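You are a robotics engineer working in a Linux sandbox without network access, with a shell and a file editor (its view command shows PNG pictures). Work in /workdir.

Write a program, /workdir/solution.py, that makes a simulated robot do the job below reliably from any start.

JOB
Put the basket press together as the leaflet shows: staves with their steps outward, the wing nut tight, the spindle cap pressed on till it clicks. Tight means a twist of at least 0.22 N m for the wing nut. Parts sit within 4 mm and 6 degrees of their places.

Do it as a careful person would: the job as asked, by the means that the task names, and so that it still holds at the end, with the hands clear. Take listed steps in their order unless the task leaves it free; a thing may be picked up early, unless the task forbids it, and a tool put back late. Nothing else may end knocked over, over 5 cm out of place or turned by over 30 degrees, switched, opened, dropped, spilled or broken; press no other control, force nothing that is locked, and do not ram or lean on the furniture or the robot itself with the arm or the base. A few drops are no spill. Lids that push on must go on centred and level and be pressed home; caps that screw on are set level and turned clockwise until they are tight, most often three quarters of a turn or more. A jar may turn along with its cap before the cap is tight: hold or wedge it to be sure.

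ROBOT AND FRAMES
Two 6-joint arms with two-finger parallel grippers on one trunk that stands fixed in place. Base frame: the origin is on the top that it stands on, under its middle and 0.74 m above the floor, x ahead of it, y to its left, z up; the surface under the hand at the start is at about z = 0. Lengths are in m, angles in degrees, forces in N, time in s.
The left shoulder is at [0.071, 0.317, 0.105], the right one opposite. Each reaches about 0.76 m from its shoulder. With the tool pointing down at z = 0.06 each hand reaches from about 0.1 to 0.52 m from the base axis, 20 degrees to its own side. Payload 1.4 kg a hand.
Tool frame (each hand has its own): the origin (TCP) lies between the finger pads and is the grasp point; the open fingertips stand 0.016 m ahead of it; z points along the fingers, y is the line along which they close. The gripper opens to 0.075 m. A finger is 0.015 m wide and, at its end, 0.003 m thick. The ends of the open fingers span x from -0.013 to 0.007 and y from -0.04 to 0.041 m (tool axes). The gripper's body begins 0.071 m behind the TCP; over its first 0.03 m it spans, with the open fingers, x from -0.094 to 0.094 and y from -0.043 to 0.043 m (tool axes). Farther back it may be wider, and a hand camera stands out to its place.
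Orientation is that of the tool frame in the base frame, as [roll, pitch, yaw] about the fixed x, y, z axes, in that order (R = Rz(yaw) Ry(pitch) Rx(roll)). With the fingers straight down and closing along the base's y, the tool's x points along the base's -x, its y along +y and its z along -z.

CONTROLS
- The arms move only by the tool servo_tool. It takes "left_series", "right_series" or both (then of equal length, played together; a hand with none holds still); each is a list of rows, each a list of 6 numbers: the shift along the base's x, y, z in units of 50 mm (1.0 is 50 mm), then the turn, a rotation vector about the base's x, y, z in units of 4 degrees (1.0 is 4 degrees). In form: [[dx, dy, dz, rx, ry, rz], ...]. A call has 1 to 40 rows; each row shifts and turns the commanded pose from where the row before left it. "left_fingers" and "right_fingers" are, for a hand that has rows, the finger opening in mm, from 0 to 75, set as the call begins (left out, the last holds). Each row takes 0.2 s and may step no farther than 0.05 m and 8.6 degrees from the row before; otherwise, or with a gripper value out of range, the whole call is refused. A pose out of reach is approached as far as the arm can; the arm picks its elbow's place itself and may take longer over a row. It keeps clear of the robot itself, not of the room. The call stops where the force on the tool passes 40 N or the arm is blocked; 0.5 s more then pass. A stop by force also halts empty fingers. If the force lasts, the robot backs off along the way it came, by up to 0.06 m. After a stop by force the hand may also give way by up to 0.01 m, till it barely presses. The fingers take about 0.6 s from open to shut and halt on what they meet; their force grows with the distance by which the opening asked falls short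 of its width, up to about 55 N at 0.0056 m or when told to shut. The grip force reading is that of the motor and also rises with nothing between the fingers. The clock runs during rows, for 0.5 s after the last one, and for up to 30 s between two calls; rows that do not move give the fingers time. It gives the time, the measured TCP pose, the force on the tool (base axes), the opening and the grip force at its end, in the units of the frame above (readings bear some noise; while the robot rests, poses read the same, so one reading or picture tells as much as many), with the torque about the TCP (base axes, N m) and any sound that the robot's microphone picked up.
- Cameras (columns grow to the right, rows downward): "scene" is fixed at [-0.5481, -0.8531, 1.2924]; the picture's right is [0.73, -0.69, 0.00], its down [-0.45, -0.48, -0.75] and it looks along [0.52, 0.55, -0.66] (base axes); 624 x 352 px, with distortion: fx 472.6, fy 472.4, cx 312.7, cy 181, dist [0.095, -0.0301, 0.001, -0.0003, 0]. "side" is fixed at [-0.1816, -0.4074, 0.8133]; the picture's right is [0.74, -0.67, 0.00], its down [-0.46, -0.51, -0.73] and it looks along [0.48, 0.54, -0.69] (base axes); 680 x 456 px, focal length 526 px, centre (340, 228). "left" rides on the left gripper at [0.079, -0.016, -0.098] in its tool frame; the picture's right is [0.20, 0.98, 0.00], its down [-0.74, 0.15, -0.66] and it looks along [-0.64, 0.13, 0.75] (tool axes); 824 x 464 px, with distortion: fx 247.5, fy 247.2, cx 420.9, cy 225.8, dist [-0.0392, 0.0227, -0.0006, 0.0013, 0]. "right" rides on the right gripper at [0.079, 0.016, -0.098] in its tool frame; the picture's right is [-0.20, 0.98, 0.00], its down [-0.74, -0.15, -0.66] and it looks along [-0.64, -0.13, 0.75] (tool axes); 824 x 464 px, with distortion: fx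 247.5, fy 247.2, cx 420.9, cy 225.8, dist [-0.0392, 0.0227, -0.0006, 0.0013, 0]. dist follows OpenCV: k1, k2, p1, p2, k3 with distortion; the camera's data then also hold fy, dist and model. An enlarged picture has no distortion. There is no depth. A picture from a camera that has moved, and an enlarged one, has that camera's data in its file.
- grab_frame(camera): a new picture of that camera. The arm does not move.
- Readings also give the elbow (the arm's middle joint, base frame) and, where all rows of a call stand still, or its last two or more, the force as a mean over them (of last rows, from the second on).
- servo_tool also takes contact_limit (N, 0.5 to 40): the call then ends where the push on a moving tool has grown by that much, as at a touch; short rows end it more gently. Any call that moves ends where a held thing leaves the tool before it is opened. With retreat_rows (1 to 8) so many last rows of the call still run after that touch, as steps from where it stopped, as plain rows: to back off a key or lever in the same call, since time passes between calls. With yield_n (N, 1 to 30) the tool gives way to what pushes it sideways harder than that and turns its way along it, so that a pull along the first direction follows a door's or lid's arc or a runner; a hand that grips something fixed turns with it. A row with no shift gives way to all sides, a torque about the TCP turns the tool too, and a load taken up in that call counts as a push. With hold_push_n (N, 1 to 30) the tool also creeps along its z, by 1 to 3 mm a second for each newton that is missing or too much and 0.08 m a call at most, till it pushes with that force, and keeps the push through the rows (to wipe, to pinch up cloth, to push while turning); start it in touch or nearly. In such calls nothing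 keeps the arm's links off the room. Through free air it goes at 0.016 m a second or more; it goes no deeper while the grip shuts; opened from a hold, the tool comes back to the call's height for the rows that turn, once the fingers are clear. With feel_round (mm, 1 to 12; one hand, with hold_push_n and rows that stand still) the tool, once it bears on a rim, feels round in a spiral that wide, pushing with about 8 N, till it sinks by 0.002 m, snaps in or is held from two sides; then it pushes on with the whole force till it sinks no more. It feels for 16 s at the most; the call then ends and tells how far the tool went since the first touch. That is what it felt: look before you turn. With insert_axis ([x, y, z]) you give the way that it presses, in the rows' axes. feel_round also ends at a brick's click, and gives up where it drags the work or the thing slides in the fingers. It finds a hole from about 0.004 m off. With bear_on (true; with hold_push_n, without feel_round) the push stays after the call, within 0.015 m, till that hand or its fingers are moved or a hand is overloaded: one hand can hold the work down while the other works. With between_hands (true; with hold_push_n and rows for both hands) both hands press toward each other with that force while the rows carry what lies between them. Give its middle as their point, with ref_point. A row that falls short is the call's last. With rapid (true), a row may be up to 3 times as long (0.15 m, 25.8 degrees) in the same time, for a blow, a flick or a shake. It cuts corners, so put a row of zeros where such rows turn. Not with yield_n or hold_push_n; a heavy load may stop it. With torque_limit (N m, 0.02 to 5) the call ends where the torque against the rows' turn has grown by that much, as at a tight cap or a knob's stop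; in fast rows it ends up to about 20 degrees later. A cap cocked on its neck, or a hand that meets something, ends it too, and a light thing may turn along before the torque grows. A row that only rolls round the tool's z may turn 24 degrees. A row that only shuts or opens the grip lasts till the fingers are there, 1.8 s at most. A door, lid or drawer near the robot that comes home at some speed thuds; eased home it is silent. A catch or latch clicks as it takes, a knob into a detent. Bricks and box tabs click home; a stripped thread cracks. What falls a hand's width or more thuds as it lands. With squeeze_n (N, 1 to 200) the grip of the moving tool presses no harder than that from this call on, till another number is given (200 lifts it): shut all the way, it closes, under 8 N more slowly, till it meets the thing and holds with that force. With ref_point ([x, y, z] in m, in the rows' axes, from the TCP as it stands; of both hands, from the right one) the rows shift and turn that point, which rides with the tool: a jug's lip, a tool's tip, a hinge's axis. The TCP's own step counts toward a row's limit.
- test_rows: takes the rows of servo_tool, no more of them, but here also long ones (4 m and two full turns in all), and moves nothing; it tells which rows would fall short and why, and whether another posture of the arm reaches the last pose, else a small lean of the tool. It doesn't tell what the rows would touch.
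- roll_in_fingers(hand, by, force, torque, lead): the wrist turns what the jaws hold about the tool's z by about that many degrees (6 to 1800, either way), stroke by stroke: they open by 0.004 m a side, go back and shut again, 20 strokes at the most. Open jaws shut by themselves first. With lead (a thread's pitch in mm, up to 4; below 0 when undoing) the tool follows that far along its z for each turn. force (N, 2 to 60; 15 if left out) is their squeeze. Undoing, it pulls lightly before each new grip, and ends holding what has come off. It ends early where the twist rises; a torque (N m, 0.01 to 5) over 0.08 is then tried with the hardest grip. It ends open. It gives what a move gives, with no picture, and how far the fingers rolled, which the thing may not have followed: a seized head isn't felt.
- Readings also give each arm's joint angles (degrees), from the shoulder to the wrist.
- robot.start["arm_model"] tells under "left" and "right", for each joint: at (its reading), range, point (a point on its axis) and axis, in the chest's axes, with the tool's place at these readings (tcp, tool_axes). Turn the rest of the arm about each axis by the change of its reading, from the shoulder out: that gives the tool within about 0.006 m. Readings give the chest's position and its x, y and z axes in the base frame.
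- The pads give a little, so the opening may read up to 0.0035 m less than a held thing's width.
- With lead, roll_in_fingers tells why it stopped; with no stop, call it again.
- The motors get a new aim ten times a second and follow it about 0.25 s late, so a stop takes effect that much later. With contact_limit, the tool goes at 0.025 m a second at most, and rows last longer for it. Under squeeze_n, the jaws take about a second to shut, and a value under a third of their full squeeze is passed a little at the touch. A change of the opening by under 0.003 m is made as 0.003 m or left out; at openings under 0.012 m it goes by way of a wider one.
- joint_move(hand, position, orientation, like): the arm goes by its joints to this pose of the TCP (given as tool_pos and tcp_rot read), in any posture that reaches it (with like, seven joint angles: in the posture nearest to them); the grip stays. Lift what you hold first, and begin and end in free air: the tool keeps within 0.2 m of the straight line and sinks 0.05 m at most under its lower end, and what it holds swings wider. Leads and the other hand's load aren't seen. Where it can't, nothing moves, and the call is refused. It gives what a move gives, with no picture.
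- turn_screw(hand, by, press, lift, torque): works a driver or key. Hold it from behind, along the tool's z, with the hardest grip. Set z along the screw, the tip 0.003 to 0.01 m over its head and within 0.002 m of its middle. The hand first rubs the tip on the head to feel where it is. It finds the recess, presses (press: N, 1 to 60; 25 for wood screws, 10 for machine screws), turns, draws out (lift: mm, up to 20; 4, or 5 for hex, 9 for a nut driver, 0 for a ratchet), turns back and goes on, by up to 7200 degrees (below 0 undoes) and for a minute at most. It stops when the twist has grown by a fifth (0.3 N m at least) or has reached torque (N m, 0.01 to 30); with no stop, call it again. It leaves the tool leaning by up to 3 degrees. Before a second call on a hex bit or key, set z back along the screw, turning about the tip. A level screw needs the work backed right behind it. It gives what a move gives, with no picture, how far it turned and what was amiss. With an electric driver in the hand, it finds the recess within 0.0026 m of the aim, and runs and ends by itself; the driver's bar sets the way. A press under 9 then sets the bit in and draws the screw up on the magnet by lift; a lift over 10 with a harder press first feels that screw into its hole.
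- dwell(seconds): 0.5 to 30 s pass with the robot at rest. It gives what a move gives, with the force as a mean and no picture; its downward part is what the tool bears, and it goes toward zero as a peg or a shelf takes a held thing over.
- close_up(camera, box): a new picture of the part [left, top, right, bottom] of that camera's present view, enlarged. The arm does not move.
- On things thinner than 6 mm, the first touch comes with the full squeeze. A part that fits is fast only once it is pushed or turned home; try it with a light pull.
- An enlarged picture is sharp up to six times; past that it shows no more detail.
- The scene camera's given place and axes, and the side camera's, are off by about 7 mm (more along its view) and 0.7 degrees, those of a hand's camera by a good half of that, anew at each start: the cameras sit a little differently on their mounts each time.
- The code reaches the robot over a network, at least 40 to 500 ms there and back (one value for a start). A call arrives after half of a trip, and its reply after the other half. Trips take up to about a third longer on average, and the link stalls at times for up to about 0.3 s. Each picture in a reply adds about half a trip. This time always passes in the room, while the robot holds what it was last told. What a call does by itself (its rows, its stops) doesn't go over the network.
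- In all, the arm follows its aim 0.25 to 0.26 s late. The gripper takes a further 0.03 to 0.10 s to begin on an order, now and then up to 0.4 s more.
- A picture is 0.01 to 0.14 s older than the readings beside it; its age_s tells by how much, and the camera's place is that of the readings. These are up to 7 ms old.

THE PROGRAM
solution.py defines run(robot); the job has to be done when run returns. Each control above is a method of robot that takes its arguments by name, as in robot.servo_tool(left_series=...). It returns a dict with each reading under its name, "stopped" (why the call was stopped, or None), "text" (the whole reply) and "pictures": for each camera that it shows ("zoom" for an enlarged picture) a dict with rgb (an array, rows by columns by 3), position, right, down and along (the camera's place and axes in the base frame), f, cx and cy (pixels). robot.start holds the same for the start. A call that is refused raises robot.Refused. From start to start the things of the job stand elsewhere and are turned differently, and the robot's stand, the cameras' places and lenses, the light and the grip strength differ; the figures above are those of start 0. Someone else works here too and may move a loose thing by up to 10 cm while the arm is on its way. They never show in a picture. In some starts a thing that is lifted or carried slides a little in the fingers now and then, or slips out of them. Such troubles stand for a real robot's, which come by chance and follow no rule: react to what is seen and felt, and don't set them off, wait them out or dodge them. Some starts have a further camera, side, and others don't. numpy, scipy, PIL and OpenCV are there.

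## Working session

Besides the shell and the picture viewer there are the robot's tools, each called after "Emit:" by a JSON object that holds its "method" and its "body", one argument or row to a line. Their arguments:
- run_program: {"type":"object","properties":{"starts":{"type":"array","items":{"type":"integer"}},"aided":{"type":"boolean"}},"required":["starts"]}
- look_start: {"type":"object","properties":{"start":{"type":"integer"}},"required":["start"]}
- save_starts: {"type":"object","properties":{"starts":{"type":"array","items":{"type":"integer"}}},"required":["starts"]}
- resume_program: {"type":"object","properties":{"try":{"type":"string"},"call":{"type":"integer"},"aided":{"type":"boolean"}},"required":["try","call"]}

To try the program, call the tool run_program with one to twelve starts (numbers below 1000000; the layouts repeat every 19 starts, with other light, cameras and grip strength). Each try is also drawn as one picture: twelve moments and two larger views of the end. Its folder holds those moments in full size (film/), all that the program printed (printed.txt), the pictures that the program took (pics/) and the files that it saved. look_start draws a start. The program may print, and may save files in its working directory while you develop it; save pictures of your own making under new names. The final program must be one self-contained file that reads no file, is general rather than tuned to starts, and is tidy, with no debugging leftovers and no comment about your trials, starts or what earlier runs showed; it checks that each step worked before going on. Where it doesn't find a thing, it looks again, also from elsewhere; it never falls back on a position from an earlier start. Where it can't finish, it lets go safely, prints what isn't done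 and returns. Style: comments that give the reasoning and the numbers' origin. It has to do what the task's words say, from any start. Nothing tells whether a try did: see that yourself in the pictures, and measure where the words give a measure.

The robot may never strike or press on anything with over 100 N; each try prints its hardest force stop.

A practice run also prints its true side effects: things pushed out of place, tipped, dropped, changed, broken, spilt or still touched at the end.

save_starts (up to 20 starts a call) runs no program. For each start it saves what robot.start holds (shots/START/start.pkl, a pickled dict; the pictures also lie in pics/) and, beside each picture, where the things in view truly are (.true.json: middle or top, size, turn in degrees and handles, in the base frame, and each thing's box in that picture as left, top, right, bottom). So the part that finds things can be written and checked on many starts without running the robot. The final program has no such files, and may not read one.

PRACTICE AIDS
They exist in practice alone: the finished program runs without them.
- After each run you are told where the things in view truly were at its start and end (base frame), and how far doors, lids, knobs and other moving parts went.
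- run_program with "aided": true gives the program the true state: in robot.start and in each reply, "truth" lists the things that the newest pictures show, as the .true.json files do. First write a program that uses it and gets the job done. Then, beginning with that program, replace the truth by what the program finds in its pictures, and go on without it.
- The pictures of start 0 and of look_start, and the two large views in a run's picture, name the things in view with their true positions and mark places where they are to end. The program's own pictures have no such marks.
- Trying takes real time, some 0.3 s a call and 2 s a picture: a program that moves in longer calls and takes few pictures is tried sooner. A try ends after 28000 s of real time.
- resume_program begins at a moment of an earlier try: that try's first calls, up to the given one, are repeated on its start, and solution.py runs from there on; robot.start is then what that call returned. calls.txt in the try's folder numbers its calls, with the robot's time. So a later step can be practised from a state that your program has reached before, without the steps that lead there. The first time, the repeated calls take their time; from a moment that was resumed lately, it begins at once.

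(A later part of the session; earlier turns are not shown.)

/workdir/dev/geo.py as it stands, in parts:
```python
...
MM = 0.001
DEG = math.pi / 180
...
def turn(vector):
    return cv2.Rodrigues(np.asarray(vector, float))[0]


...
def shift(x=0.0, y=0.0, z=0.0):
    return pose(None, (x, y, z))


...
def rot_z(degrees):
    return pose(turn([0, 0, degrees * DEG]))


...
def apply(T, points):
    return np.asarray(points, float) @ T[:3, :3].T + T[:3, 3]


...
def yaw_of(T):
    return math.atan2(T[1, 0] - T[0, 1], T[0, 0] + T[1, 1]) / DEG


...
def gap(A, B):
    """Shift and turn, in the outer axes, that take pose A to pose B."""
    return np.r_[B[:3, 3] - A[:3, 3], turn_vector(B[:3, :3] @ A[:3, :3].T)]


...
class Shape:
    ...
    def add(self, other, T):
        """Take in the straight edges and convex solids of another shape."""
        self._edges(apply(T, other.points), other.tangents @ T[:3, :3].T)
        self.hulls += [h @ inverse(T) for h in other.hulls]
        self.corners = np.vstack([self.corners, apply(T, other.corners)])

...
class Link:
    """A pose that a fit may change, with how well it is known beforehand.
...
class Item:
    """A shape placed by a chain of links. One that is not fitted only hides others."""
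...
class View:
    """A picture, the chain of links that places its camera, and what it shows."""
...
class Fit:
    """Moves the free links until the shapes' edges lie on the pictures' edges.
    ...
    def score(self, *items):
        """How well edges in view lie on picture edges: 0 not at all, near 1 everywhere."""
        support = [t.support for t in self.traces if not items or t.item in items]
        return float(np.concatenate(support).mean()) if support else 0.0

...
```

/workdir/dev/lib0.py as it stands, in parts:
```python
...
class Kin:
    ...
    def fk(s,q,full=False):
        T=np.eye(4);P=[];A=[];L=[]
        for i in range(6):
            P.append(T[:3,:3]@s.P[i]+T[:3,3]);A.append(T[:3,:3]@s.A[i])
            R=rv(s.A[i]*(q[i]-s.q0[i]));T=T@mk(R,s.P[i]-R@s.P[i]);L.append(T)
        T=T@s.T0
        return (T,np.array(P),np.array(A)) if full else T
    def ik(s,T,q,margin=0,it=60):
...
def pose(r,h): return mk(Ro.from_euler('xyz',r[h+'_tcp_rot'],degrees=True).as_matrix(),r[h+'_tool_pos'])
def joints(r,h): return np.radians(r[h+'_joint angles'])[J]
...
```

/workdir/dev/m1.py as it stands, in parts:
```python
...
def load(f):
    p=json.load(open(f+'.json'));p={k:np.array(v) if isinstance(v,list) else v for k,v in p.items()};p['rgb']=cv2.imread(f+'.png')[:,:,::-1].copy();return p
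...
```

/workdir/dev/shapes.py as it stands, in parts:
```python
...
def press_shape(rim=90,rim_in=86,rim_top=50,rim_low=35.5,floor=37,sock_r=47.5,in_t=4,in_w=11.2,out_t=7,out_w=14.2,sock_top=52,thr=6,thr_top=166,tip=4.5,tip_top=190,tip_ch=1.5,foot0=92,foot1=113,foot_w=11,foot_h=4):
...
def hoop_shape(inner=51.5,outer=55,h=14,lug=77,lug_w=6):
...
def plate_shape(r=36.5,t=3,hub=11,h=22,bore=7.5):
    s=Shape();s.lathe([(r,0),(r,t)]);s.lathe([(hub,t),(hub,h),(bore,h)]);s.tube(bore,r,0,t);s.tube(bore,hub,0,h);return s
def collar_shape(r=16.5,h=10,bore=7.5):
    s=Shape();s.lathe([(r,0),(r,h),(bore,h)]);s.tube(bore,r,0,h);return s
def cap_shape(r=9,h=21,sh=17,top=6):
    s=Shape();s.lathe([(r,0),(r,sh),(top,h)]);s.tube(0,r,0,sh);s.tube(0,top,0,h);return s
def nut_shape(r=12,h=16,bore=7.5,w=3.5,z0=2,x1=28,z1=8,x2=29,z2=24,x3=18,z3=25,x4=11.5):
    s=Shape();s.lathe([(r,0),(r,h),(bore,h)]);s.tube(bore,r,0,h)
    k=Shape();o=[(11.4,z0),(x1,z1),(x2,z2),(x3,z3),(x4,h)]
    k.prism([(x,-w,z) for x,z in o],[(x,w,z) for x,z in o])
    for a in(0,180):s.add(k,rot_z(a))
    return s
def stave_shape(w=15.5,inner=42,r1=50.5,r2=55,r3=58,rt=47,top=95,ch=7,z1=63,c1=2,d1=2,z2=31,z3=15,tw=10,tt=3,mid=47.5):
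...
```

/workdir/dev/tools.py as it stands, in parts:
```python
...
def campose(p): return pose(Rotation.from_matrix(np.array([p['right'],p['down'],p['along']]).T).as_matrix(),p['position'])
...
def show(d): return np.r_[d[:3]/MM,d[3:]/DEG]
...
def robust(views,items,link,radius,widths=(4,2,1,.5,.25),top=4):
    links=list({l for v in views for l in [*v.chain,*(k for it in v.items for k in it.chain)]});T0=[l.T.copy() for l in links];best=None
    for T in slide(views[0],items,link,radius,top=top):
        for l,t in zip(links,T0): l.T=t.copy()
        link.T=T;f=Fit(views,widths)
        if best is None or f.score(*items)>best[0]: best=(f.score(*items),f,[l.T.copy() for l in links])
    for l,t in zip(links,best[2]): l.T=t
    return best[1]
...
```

View /workdir/pics/m.png

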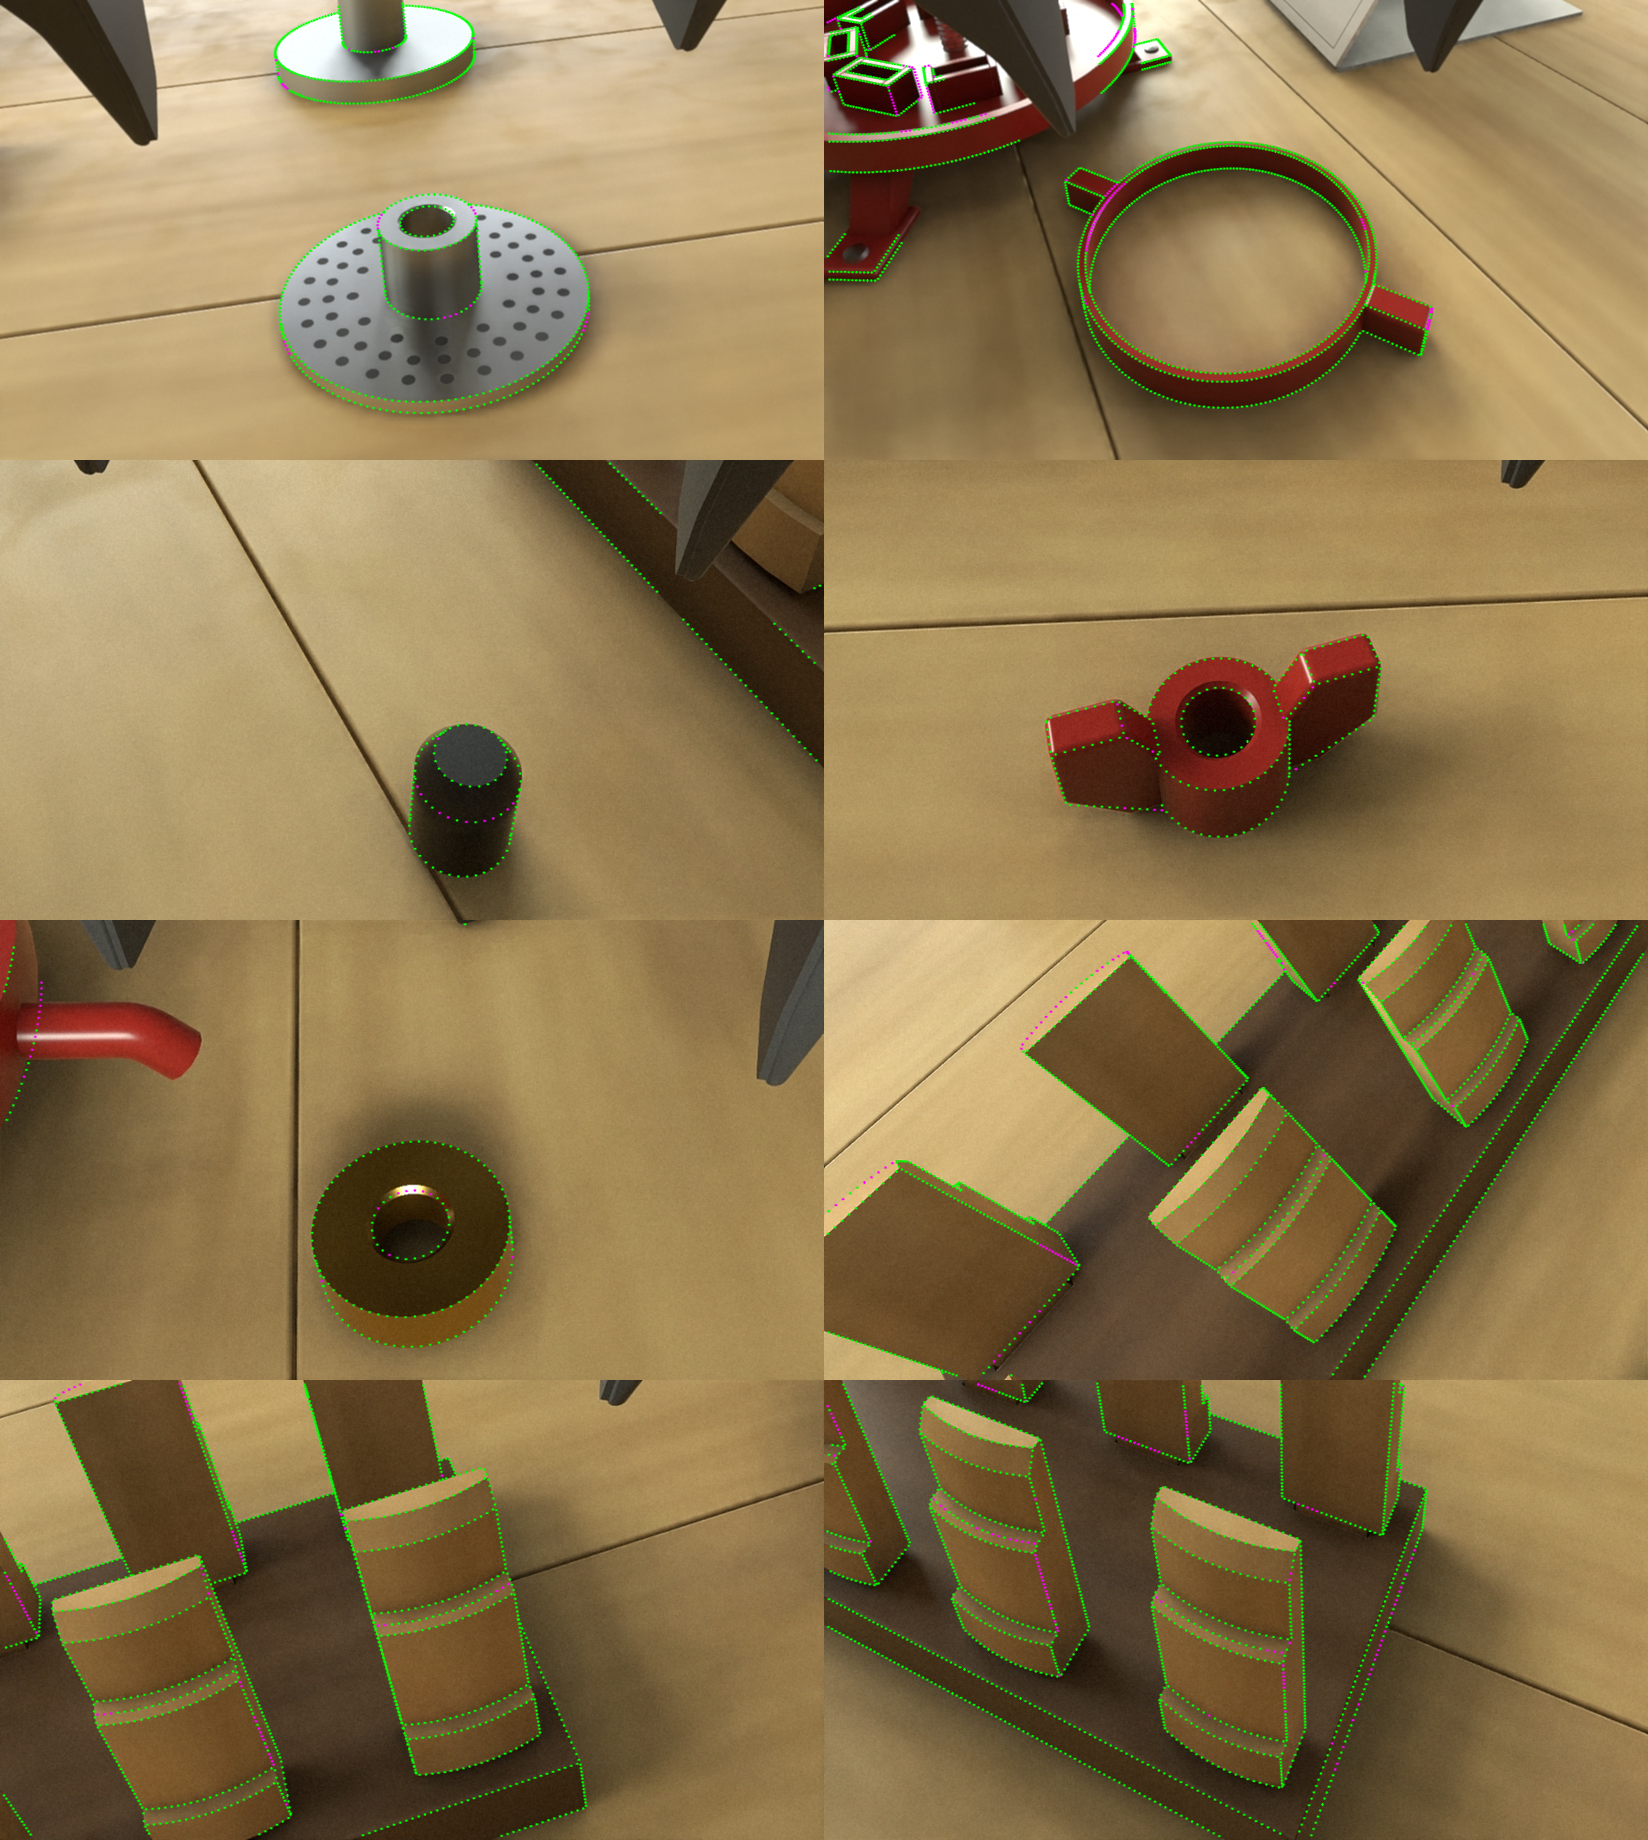

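```bash
cd /workdir; cat > dev/f5.py <<'EOF'
from tools import *
import lib0
from scipy.optimize import least_squares
V,IT,ST,rack,press,PP,FN=pickle.load(open('/tmp/f4.pkl','rb'))
st=pickle.load(open('shots/9/start.pkl','rb'))
for h in('left','right'):
    K=lib0.Kin(st,h);D=[]
    for vs,hand,g in V:
        if g[0]['cam']!=h:continue
        s=g[0]['state'];q=K.ik(hand.prior,lib0.joints(s,h))[0];D.append((q,hand.prior,hand.T))
        qt=K.ik(hand.T,q)[0];print(np.degrees(q),np.degrees(qt-q))
    def grav(q):
        T,P,A=K.fk(q,True);g=np.array([0,0,-9.81])
        pts=[(1,(P[1]+P[2])/2,1.2),(2,(P[2]+P[3])/2,.9),(3,P[4],.45),(4,P[5],.4),(5,apply(T,[-.04,0,-.09]),.7)]
        return np.array([sum(A[i]@np.cross(c-P[i],m*g) for j,c,m in pts if j>=i) for i in range(6)])
    def res(x,mode):
        r=[]
        for q,Tr,Tt in D:
            dq=x[:6]*DEG
            if mode>=1: dq=dq+x[12:18]*DEG*grav(q)
            T=K.fk(q+dq)@pose(turn(x[9:12]*DEG),x[6:9]*MM)
            if mode>=2: T=pose(turn(x[21:24]*DEG),x[18:21]*MM)@T
            r.append(show(gap(T,Tt))*[1,1,1,3,3,3])
        return np.r_[np.concatenate(r),x*.02]
    for mode in(0,1,2):
        o=least_squares(res,np.zeros(24),args=(mode,));r=o.fun[:-24].reshape(-1,6)/[1,1,1,3,3,3]
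        print(h,mode,'rms',np.sqrt((r**2).mean(0)));print(o.x.reshape(-1,6))
        if mode==1:print(r)
EOF
python3 dev/f5.py
```

```text
[-35.8293   5.2686 104.7909  69.3126  89.4942 -38.7281] [-2.7375 -5.3533  3.7026 -3.9439  0.4149  2.4348]
[-46.4065  -9.38   119.5038  60.0702  90.2069  -0.5007] [-3.2241 -4.5325  1.8405 -2.4874 -0.0608  1.5586]
[-44.2601  -9.0698 120.699   61.717   97.6284  51.5501] [-2.9718 -4.044   1.4138 -2.8878 -0.0418  2.0395]
[ 13.6638 -19.3857 126.4766  72.4728  90.3152 -31.6381] [ 1.7391 -6.7819  2.0995 -1.1253  1.1406  6.7434]
[  3.462  -30.4389 131.7206  71.4729  90.7202 -15.131 ] [ 1.3529 -6.8794  1.0966  0.1352  1.2882  5.8664]
[  3.4089 -30.4344 131.7185  71.4711  90.7262 -15.0845] [ 1.3327 -6.8745  1.087   0.1469  1.2779  5.8271]
[  54.3172  -12.209   121.9428   79.2954   89.6637 -106.0213] [ 3.5634 -4.2918  1.0112 -2.4952  0.352   8.565 ]
[ 43.6226 -24.767  129.5835  71.8951  85.4845 -68.3838] [ 4.5769 -5.9932  1.249  -1.3451  1.4895  9.1422]
[ 45.3741 -20.9681 129.3521  66.0741  88.969  -16.5486] [ 5.7014 -5.6687  1.3945 -1.2772  1.9339 10.2628]
[-21.3501 -12.8491  98.4433  87.6986  82.3191 -91.0489] [-3.811  -4.9123  1.7466 -2.127  -0.1913  0.9658]
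[-10.8367 -14.5504 101.0372  79.289   92.5567 -42.1699] [-1.5368 -5.7265  2.1886 -2.1781  0.237   3.5683]
[-9.776  -0.7487 89.7461 83.7632 96.5463 -1.1759] [-0.3663 -5.5477  3.2824 -3.3207  0.5543  4.431 ]
left 0 rms [6.3524 7.5521 3.5961 0.4974 0.641  0.1882]
[[ -2.2482  -4.4922   3.5357  -3.8893  -0.5681   2.6295]
 [ -2.2311  -3.4095 -10.5309  -0.9383  -0.1619   0.0199]
 [  0.       0.       0.       0.       0.       0.    ]
 [  0.       0.       0.       0.       0.       0.    ]]
left 1 rms [6.3483 7.4077 2.1313 0.6773 0.6262 0.1868]
[[-2.2141 -6.479  -1.1103 -4.1027 -0.2686  2.7197]
 [-3.4355 -3.6641 -9.66   -0.5524 -0.2228  0.066 ]
 [ 0.      0.4791  0.9069  1.318   1.4888  8.3534]
 [ 0.      0.      0.      0.      0.      0.    ]]
[[ -6.2381   7.1208  -3.2504   0.955   -0.5562   0.3382]
 [ -4.5932   8.4622  -1.5338   0.4841  -0.4998  -0.1379]
 [ -0.7843   6.4096  -1.9814   0.8724  -0.8795   0.0871]
 [ -6.5538  -2.3151   0.4642   0.6381   0.0994   0.2284]
 [ -6.3299  -0.7954   3.2887   0.3508   0.3399  -0.1983]
 [ -6.3424  -0.7596   3.3215   0.3497   0.3477  -0.2187]
 [ -7.7447 -13.075   -1.3528   1.3221  -0.6596   0.1024]
 [ -7.1962  -9.3772   2.1136   0.886    0.0247  -0.1805]
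 [-13.2407 -10.7103   0.8286   0.2402  -0.0596  -0.1274]
 [  0.8669   9.5819  -1.2746   0.5072   0.2395  -0.0989]
 [ -0.4036   4.0469   0.5868   0.1351  -0.7173   0.2589]
 [ -3.4277  -2.5938  -2.579    0.2811  -1.4546  -0.0458]]
left 2 rms [0.4157 0.1836 0.2221 0.1047 0.1084 0.1947]
[[ 3.4779 -0.754   0.6394 -5.4426  0.6477  3.6722]
 [ 2.8241 -3.4499 -5.7831 -0.2774 -0.0546 -1.0265]
 [-0.      0.0656 -0.0133  0.372   0.3374 -9.0911]
 [-1.6347 -2.1228  3.6267 -0.0871 -0.1886  3.5783]]
[ 7.2295 21.0049 83.5567 74.9996 90.0812 37.2266] [ 0.5465 -1.8443  2.5234 -3.0548  0.7007 -3.3233]
[ 13.5441  -9.529  118.4233  52.1931  85.1539 -14.6991] [ 1.3447 -1.6212  1.3647 -2.1467  1.2705 -2.5895]
[ 27.3775 -24.5829 130.5629  46.9185 102.8909  24.0769] [ 1.6741 -1.3044  0.797  -1.5128  1.4237 -2.501 ]
[ 32.6449  23.5259  72.9332  66.8296  78.653  -34.8794] [ 1.8244 -0.8391  1.2817 -2.5819  2.0795 -2.2749]
[43.6431 17.084  83.5944 56.8801 99.5697 21.4819] [ 1.4874 -0.225   0.5275 -1.8744  1.6343 -2.8519]
[ 65.4329  -6.8606 108.114   58.4229  88.2052  -4.5655] [ 2.9017  0.8448 -0.3051 -1.9627  2.5671 -1.5407]
[ 55.1121  -5.6406 107.6464  59.1732  73.0687 -42.0087] [ 3.5661 -0.2844  0.6676 -2.93    2.9903 -0.9082]
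right 0 rms [2.0329 3.0302 1.663  0.4726 0.439  0.1543]
[[ 1.7421 -1.2036  2.2489 -3.0006  1.1299 -2.1226]
 [-4.2432 -2.2587 -2.1333  0.5162  0.1919 -0.3343]
 [ 0.      0.      0.      0.      0.      0.    ]
 [ 0.      0.      0.      0.      0.      0.    ]]
right 1 rms [1.7948 3.0865 1.2213 0.4762 0.4504 0.146 ]
[[ 1.712  -2.3478  1.5136 -3.0034  1.113  -2.076 ]
 [-5.1805 -2.1971 -2.1422  0.4832  0.4117 -0.4169]
 [ 0.      0.1139  0.2298 -0.5183  0.6619 -1.3399]
 [ 0.      0.      0.      0.      0.      0.    ]]
[[-2.1845 -1.9921  0.6625  0.7079 -1.0384 -0.2992]
 [-2.304  -2.4145  1.5487  0.4446 -0.1311 -0.1272]
 [-2.1477  0.8246  1.9335 -0.1905  0.0249  0.0412]
 [ 0.2821 -3.306  -0.3601 -0.0131 -0.2912 -0.1811]
 [ 0.5759 -0.1398 -1.2522 -0.2825 -0.3173  0.0842]
 [-2.0888  5.1077 -1.1183 -0.7399 -0.2252 -0.0383]
 [-1.7556  4.3783 -0.9577 -0.4745 -0.2966  0.0227]]
right 2 rms [0.3383 0.2803 0.1936 0.1073 0.0534 0.0702]
[[ 1.4388  0.2154 -1.2713 -3.0718  0.6728 -2.2464]
 [-1.9128 -1.1142  5.8846 -0.0503  0.286  -1.3842]
 [ 0.      0.0569  0.4157  0.148   1.1722 -0.4119]
 [-1.1531  3.0155  5.8987  0.0789 -1.1231 -1.1926]]
```

```bash
cd /workdir; python3 - <<'EOF'
import re
s=open('dev/shapes.py').read()
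s=re.sub(r"def press_shape\(.*\):","def press_shape(rim=90,rim_in=85.8,rim_top=50,rim_low=35.2,floor=36.3,sock_r=47.5,in_t=3.95,in_w=11.05,out_t=7.25,out_w=14.35,sock_top=52,thr=6,thr_top=166,tip=4.5,tip_top=190,tip_ch=1.0,foot0=92,foot1=111,foot_w=10.9,foot_h=4.7):",s)
s=re.sub(r"def hoop_shape\(.*\):","def hoop_shape(inner=53,outer=55.8,h=13.7,lug=76.4,lug_w=4.9):",s)
s=re.sub(r"def plate_shape\(.*\):","def plate_shape(r=38,t=3,hub=12,h=22,bore=6.7):",s)
s=re.sub(r"def collar_shape\(.*\):","def collar_shape(r=17,h=9.8,bore=6.7):",s)
s=re.sub(r"def cap_shape\(.*\):","def cap_shape(r=9,h=21,sh=15.7,top=6):",s)
s=re.sub(r"def nut_shape\(.*\):","def nut_shape(r=12.5,h=15.6,bore=6.5,w=3.4,z0=1,x1=28,z1=8.3,x2=28.6,z2=24.2,x3=16.6,z3=24,x4=11.1):",s)
s=re.sub(r"def stave_shape\(.*\):","def stave_shape(w=15.5,inner=43.5,r1=52.1,r2=56.5,r3=60,rt=49,top=95,ch=6,z1=68,c1=1.7,d1=1.4,z2=32,z3=16.3,tw=10,tt=3,mid=47.5):",s)
s+='''
PARTS={'drain plate':(plate_shape,{}),'press plate':(plate_shape,dict(r=40,t=9,hub=12.8,h=88)),'narrow hoop':(hoop_shape,{}),'wide hoop':(hoop_shape,dict(inner=57.5,outer=60.3,lug=80.5)),'spindle cap':(cap_shape,{}),'wing nut':(nut_shape,{}),'thrust collar':(collar_shape,{})}
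'''
open('dev/shapes.py','w').write(s)
EOF
cat > dev/f6.py <<'EOF'
from tools import *
import glob
SH={k:f(**p) for k,(f,p) in PARTS.items()};ss=stave_shape();ps=press_shape()
for s in range(19):
    try: st=pickle.load(open(f'shots/{s}/start.pkl','rb'))
    except: continue
    th={(t['name'],tuple(t['centre'])):t for f in glob.glob(f'shots/{s}/pics/*.true.json') for t in json.load(open(f))['things']}
    items=[]
    for t in th.values():
        if t['name'] in SH: items.append(Item(SH[t['name']],Link(shift(*t['centre'][:2])@rot_z(t['yaw']))))
        if t['name']=='beech stave': items.append(Item(ss,Link(shift(*t['centre'][:2],.006)@rot_z(t['yaw']+90)@shift(-.005))))
    out=[]
    for c in('scene','side'):
        cam=Link(campose(st['pictures'][c]),(7,7,12,.7,.7,.7));v=View(st['pictures'][c],(cam,),items)
        f=robust([v],items,cam,14,widths=(4,2,1),top=2);cam.weight=None
        L=Link(shift(.35,.15),(10,10,.01,.01,.01,10));pr=Item(ps,L);v.items=[pr];g=Fit([v],(8,5,3,2,1))
        out.append(f'{f.score():.2f} {g.score():.2f} {L.T[:2,3]*1000} {yaw_of(L.T):.1f}')
    print(s,out)
EOF
python3 dev/f6.py; grep -h -o '"name": "[a-z ]*"' shots/*/pics/*.true.json | sort | uniq -c; python3 - <<'EOF'
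import pickle,glob
for f in sorted(glob.glob('/workdir/runs/*/log.pkl')):
    seen=set()
    for n,k,r in pickle.load(open(f,'rb')):
        for t in r.get('truth',[]):
            if t['name'] not in seen and ('leaf' in t['name'] or 'base' in t['name'] or 'dish' in t['name']): print(f,t)
            seen.add(t['name'])
EOF
```

```text
0 ['0.54 0.55 [347.94 147.41] -0.2', '0.54 0.59 [349.79 149.97] -0.1']
1 ['0.50 0.52 [348.79 147.08] -0.7', '0.61 0.57 [350.1  150.35] -0.0']
2 ['0.53 0.55 [348.34 148.02] 0.1', '0.54 0.49 [349.72 150.05] -0.4']
3 ['0.49 0.55 [347.47 147.23] 0.4', '0.53 0.42 [349.17 152.26] 1.8']
4 ['0.55 0.39 [348.84 151.57] 0.1', '0.53 0.29 [349.39 146.92] -5.9']
5 ['0.55 0.59 [349.33 148.95] 0.0', '0.50 0.56 [348.92 147.5 ] -0.0']
6 ['0.49 0.56 [348.65 147.92] -0.2', '0.54 0.54 [350.01 150.86] -0.1']
7 ['0.50 0.54 [348.13 147.53] -0.1', '0.58 0.54 [350.15 150.  ] -0.0']
8 ['0.49 0.53 [348.8  148.36] -0.1', '0.54 0.48 [349.15 151.14] -0.8']
9 ['0.57 0.56 [349.2  149.75] 0.2', '0.57 0.56 [349.35 148.95] -0.2']
10 ['0.53 0.38 [349.29 151.65] -0.6', '0.51 0.55 [348.96 148.32] 0.2']
11 ['0.51 0.56 [348.43 147.7 ] -0.2', '0.57 0.51 [350.15 150.56] -0.3']
12 ['0.55 0.55 [347.71 147.31] 0.6', '0.47 0.51 [348.16 148.71] 0.5']
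14 ['0.49 0.54 [349.46 148.18] 0.0', '0.56 0.54 [350.24 150.37] -0.1']
15 ['0.48 0.50 [348.9  146.02] -0.5', '0.60 0.55 [350.54 151.01] 0.3']
16 ['0.55 0.56 [348.51 148.17] -0.2', '0.47 0.52 [348.41 147.47] 0.1']
17 ['0.51 0.41 [349.82 145.53] -1.1', '0.58 0.53 [350.25 149.91] -0.1']
18 ['0.46 0.31 [349.7  145.56] -7.1', '0.53 0.56 [348.84 147.51] 0.3']
    576 "name": "beech stave"
     72 "name": "drain plate"
     72 "name": "narrow hoop"
     72 "name": "press plate"
     72 "name": "spindle cap"
     20 "name": "stave holder"
     52 "name": "tea light"
     72 "name": "thrust collar"
     72 "name": "wide hoop"
     72 "name": "wing nut"
/workdir/runs/003_start0/log.pkl {'name': 'basket press leaflet', 'centre': [0.634, 0.117, 0.133], 'size': [0.42, 0.193, 0.265], 'yaw': -94.0, 'tilt': 0, 'foot_top_z': [0.0, 0.265]}
/workdir/runs/004_start0/log.pkl {'name': 'basket press leaflet', 'centre': [0.634, 0.117, 0.133], 'size': [0.42, 0.193, 0.265], 'yaw': -94.0, 'tilt': 0, 'foot_top_z': [0.0, 0.265]}
```

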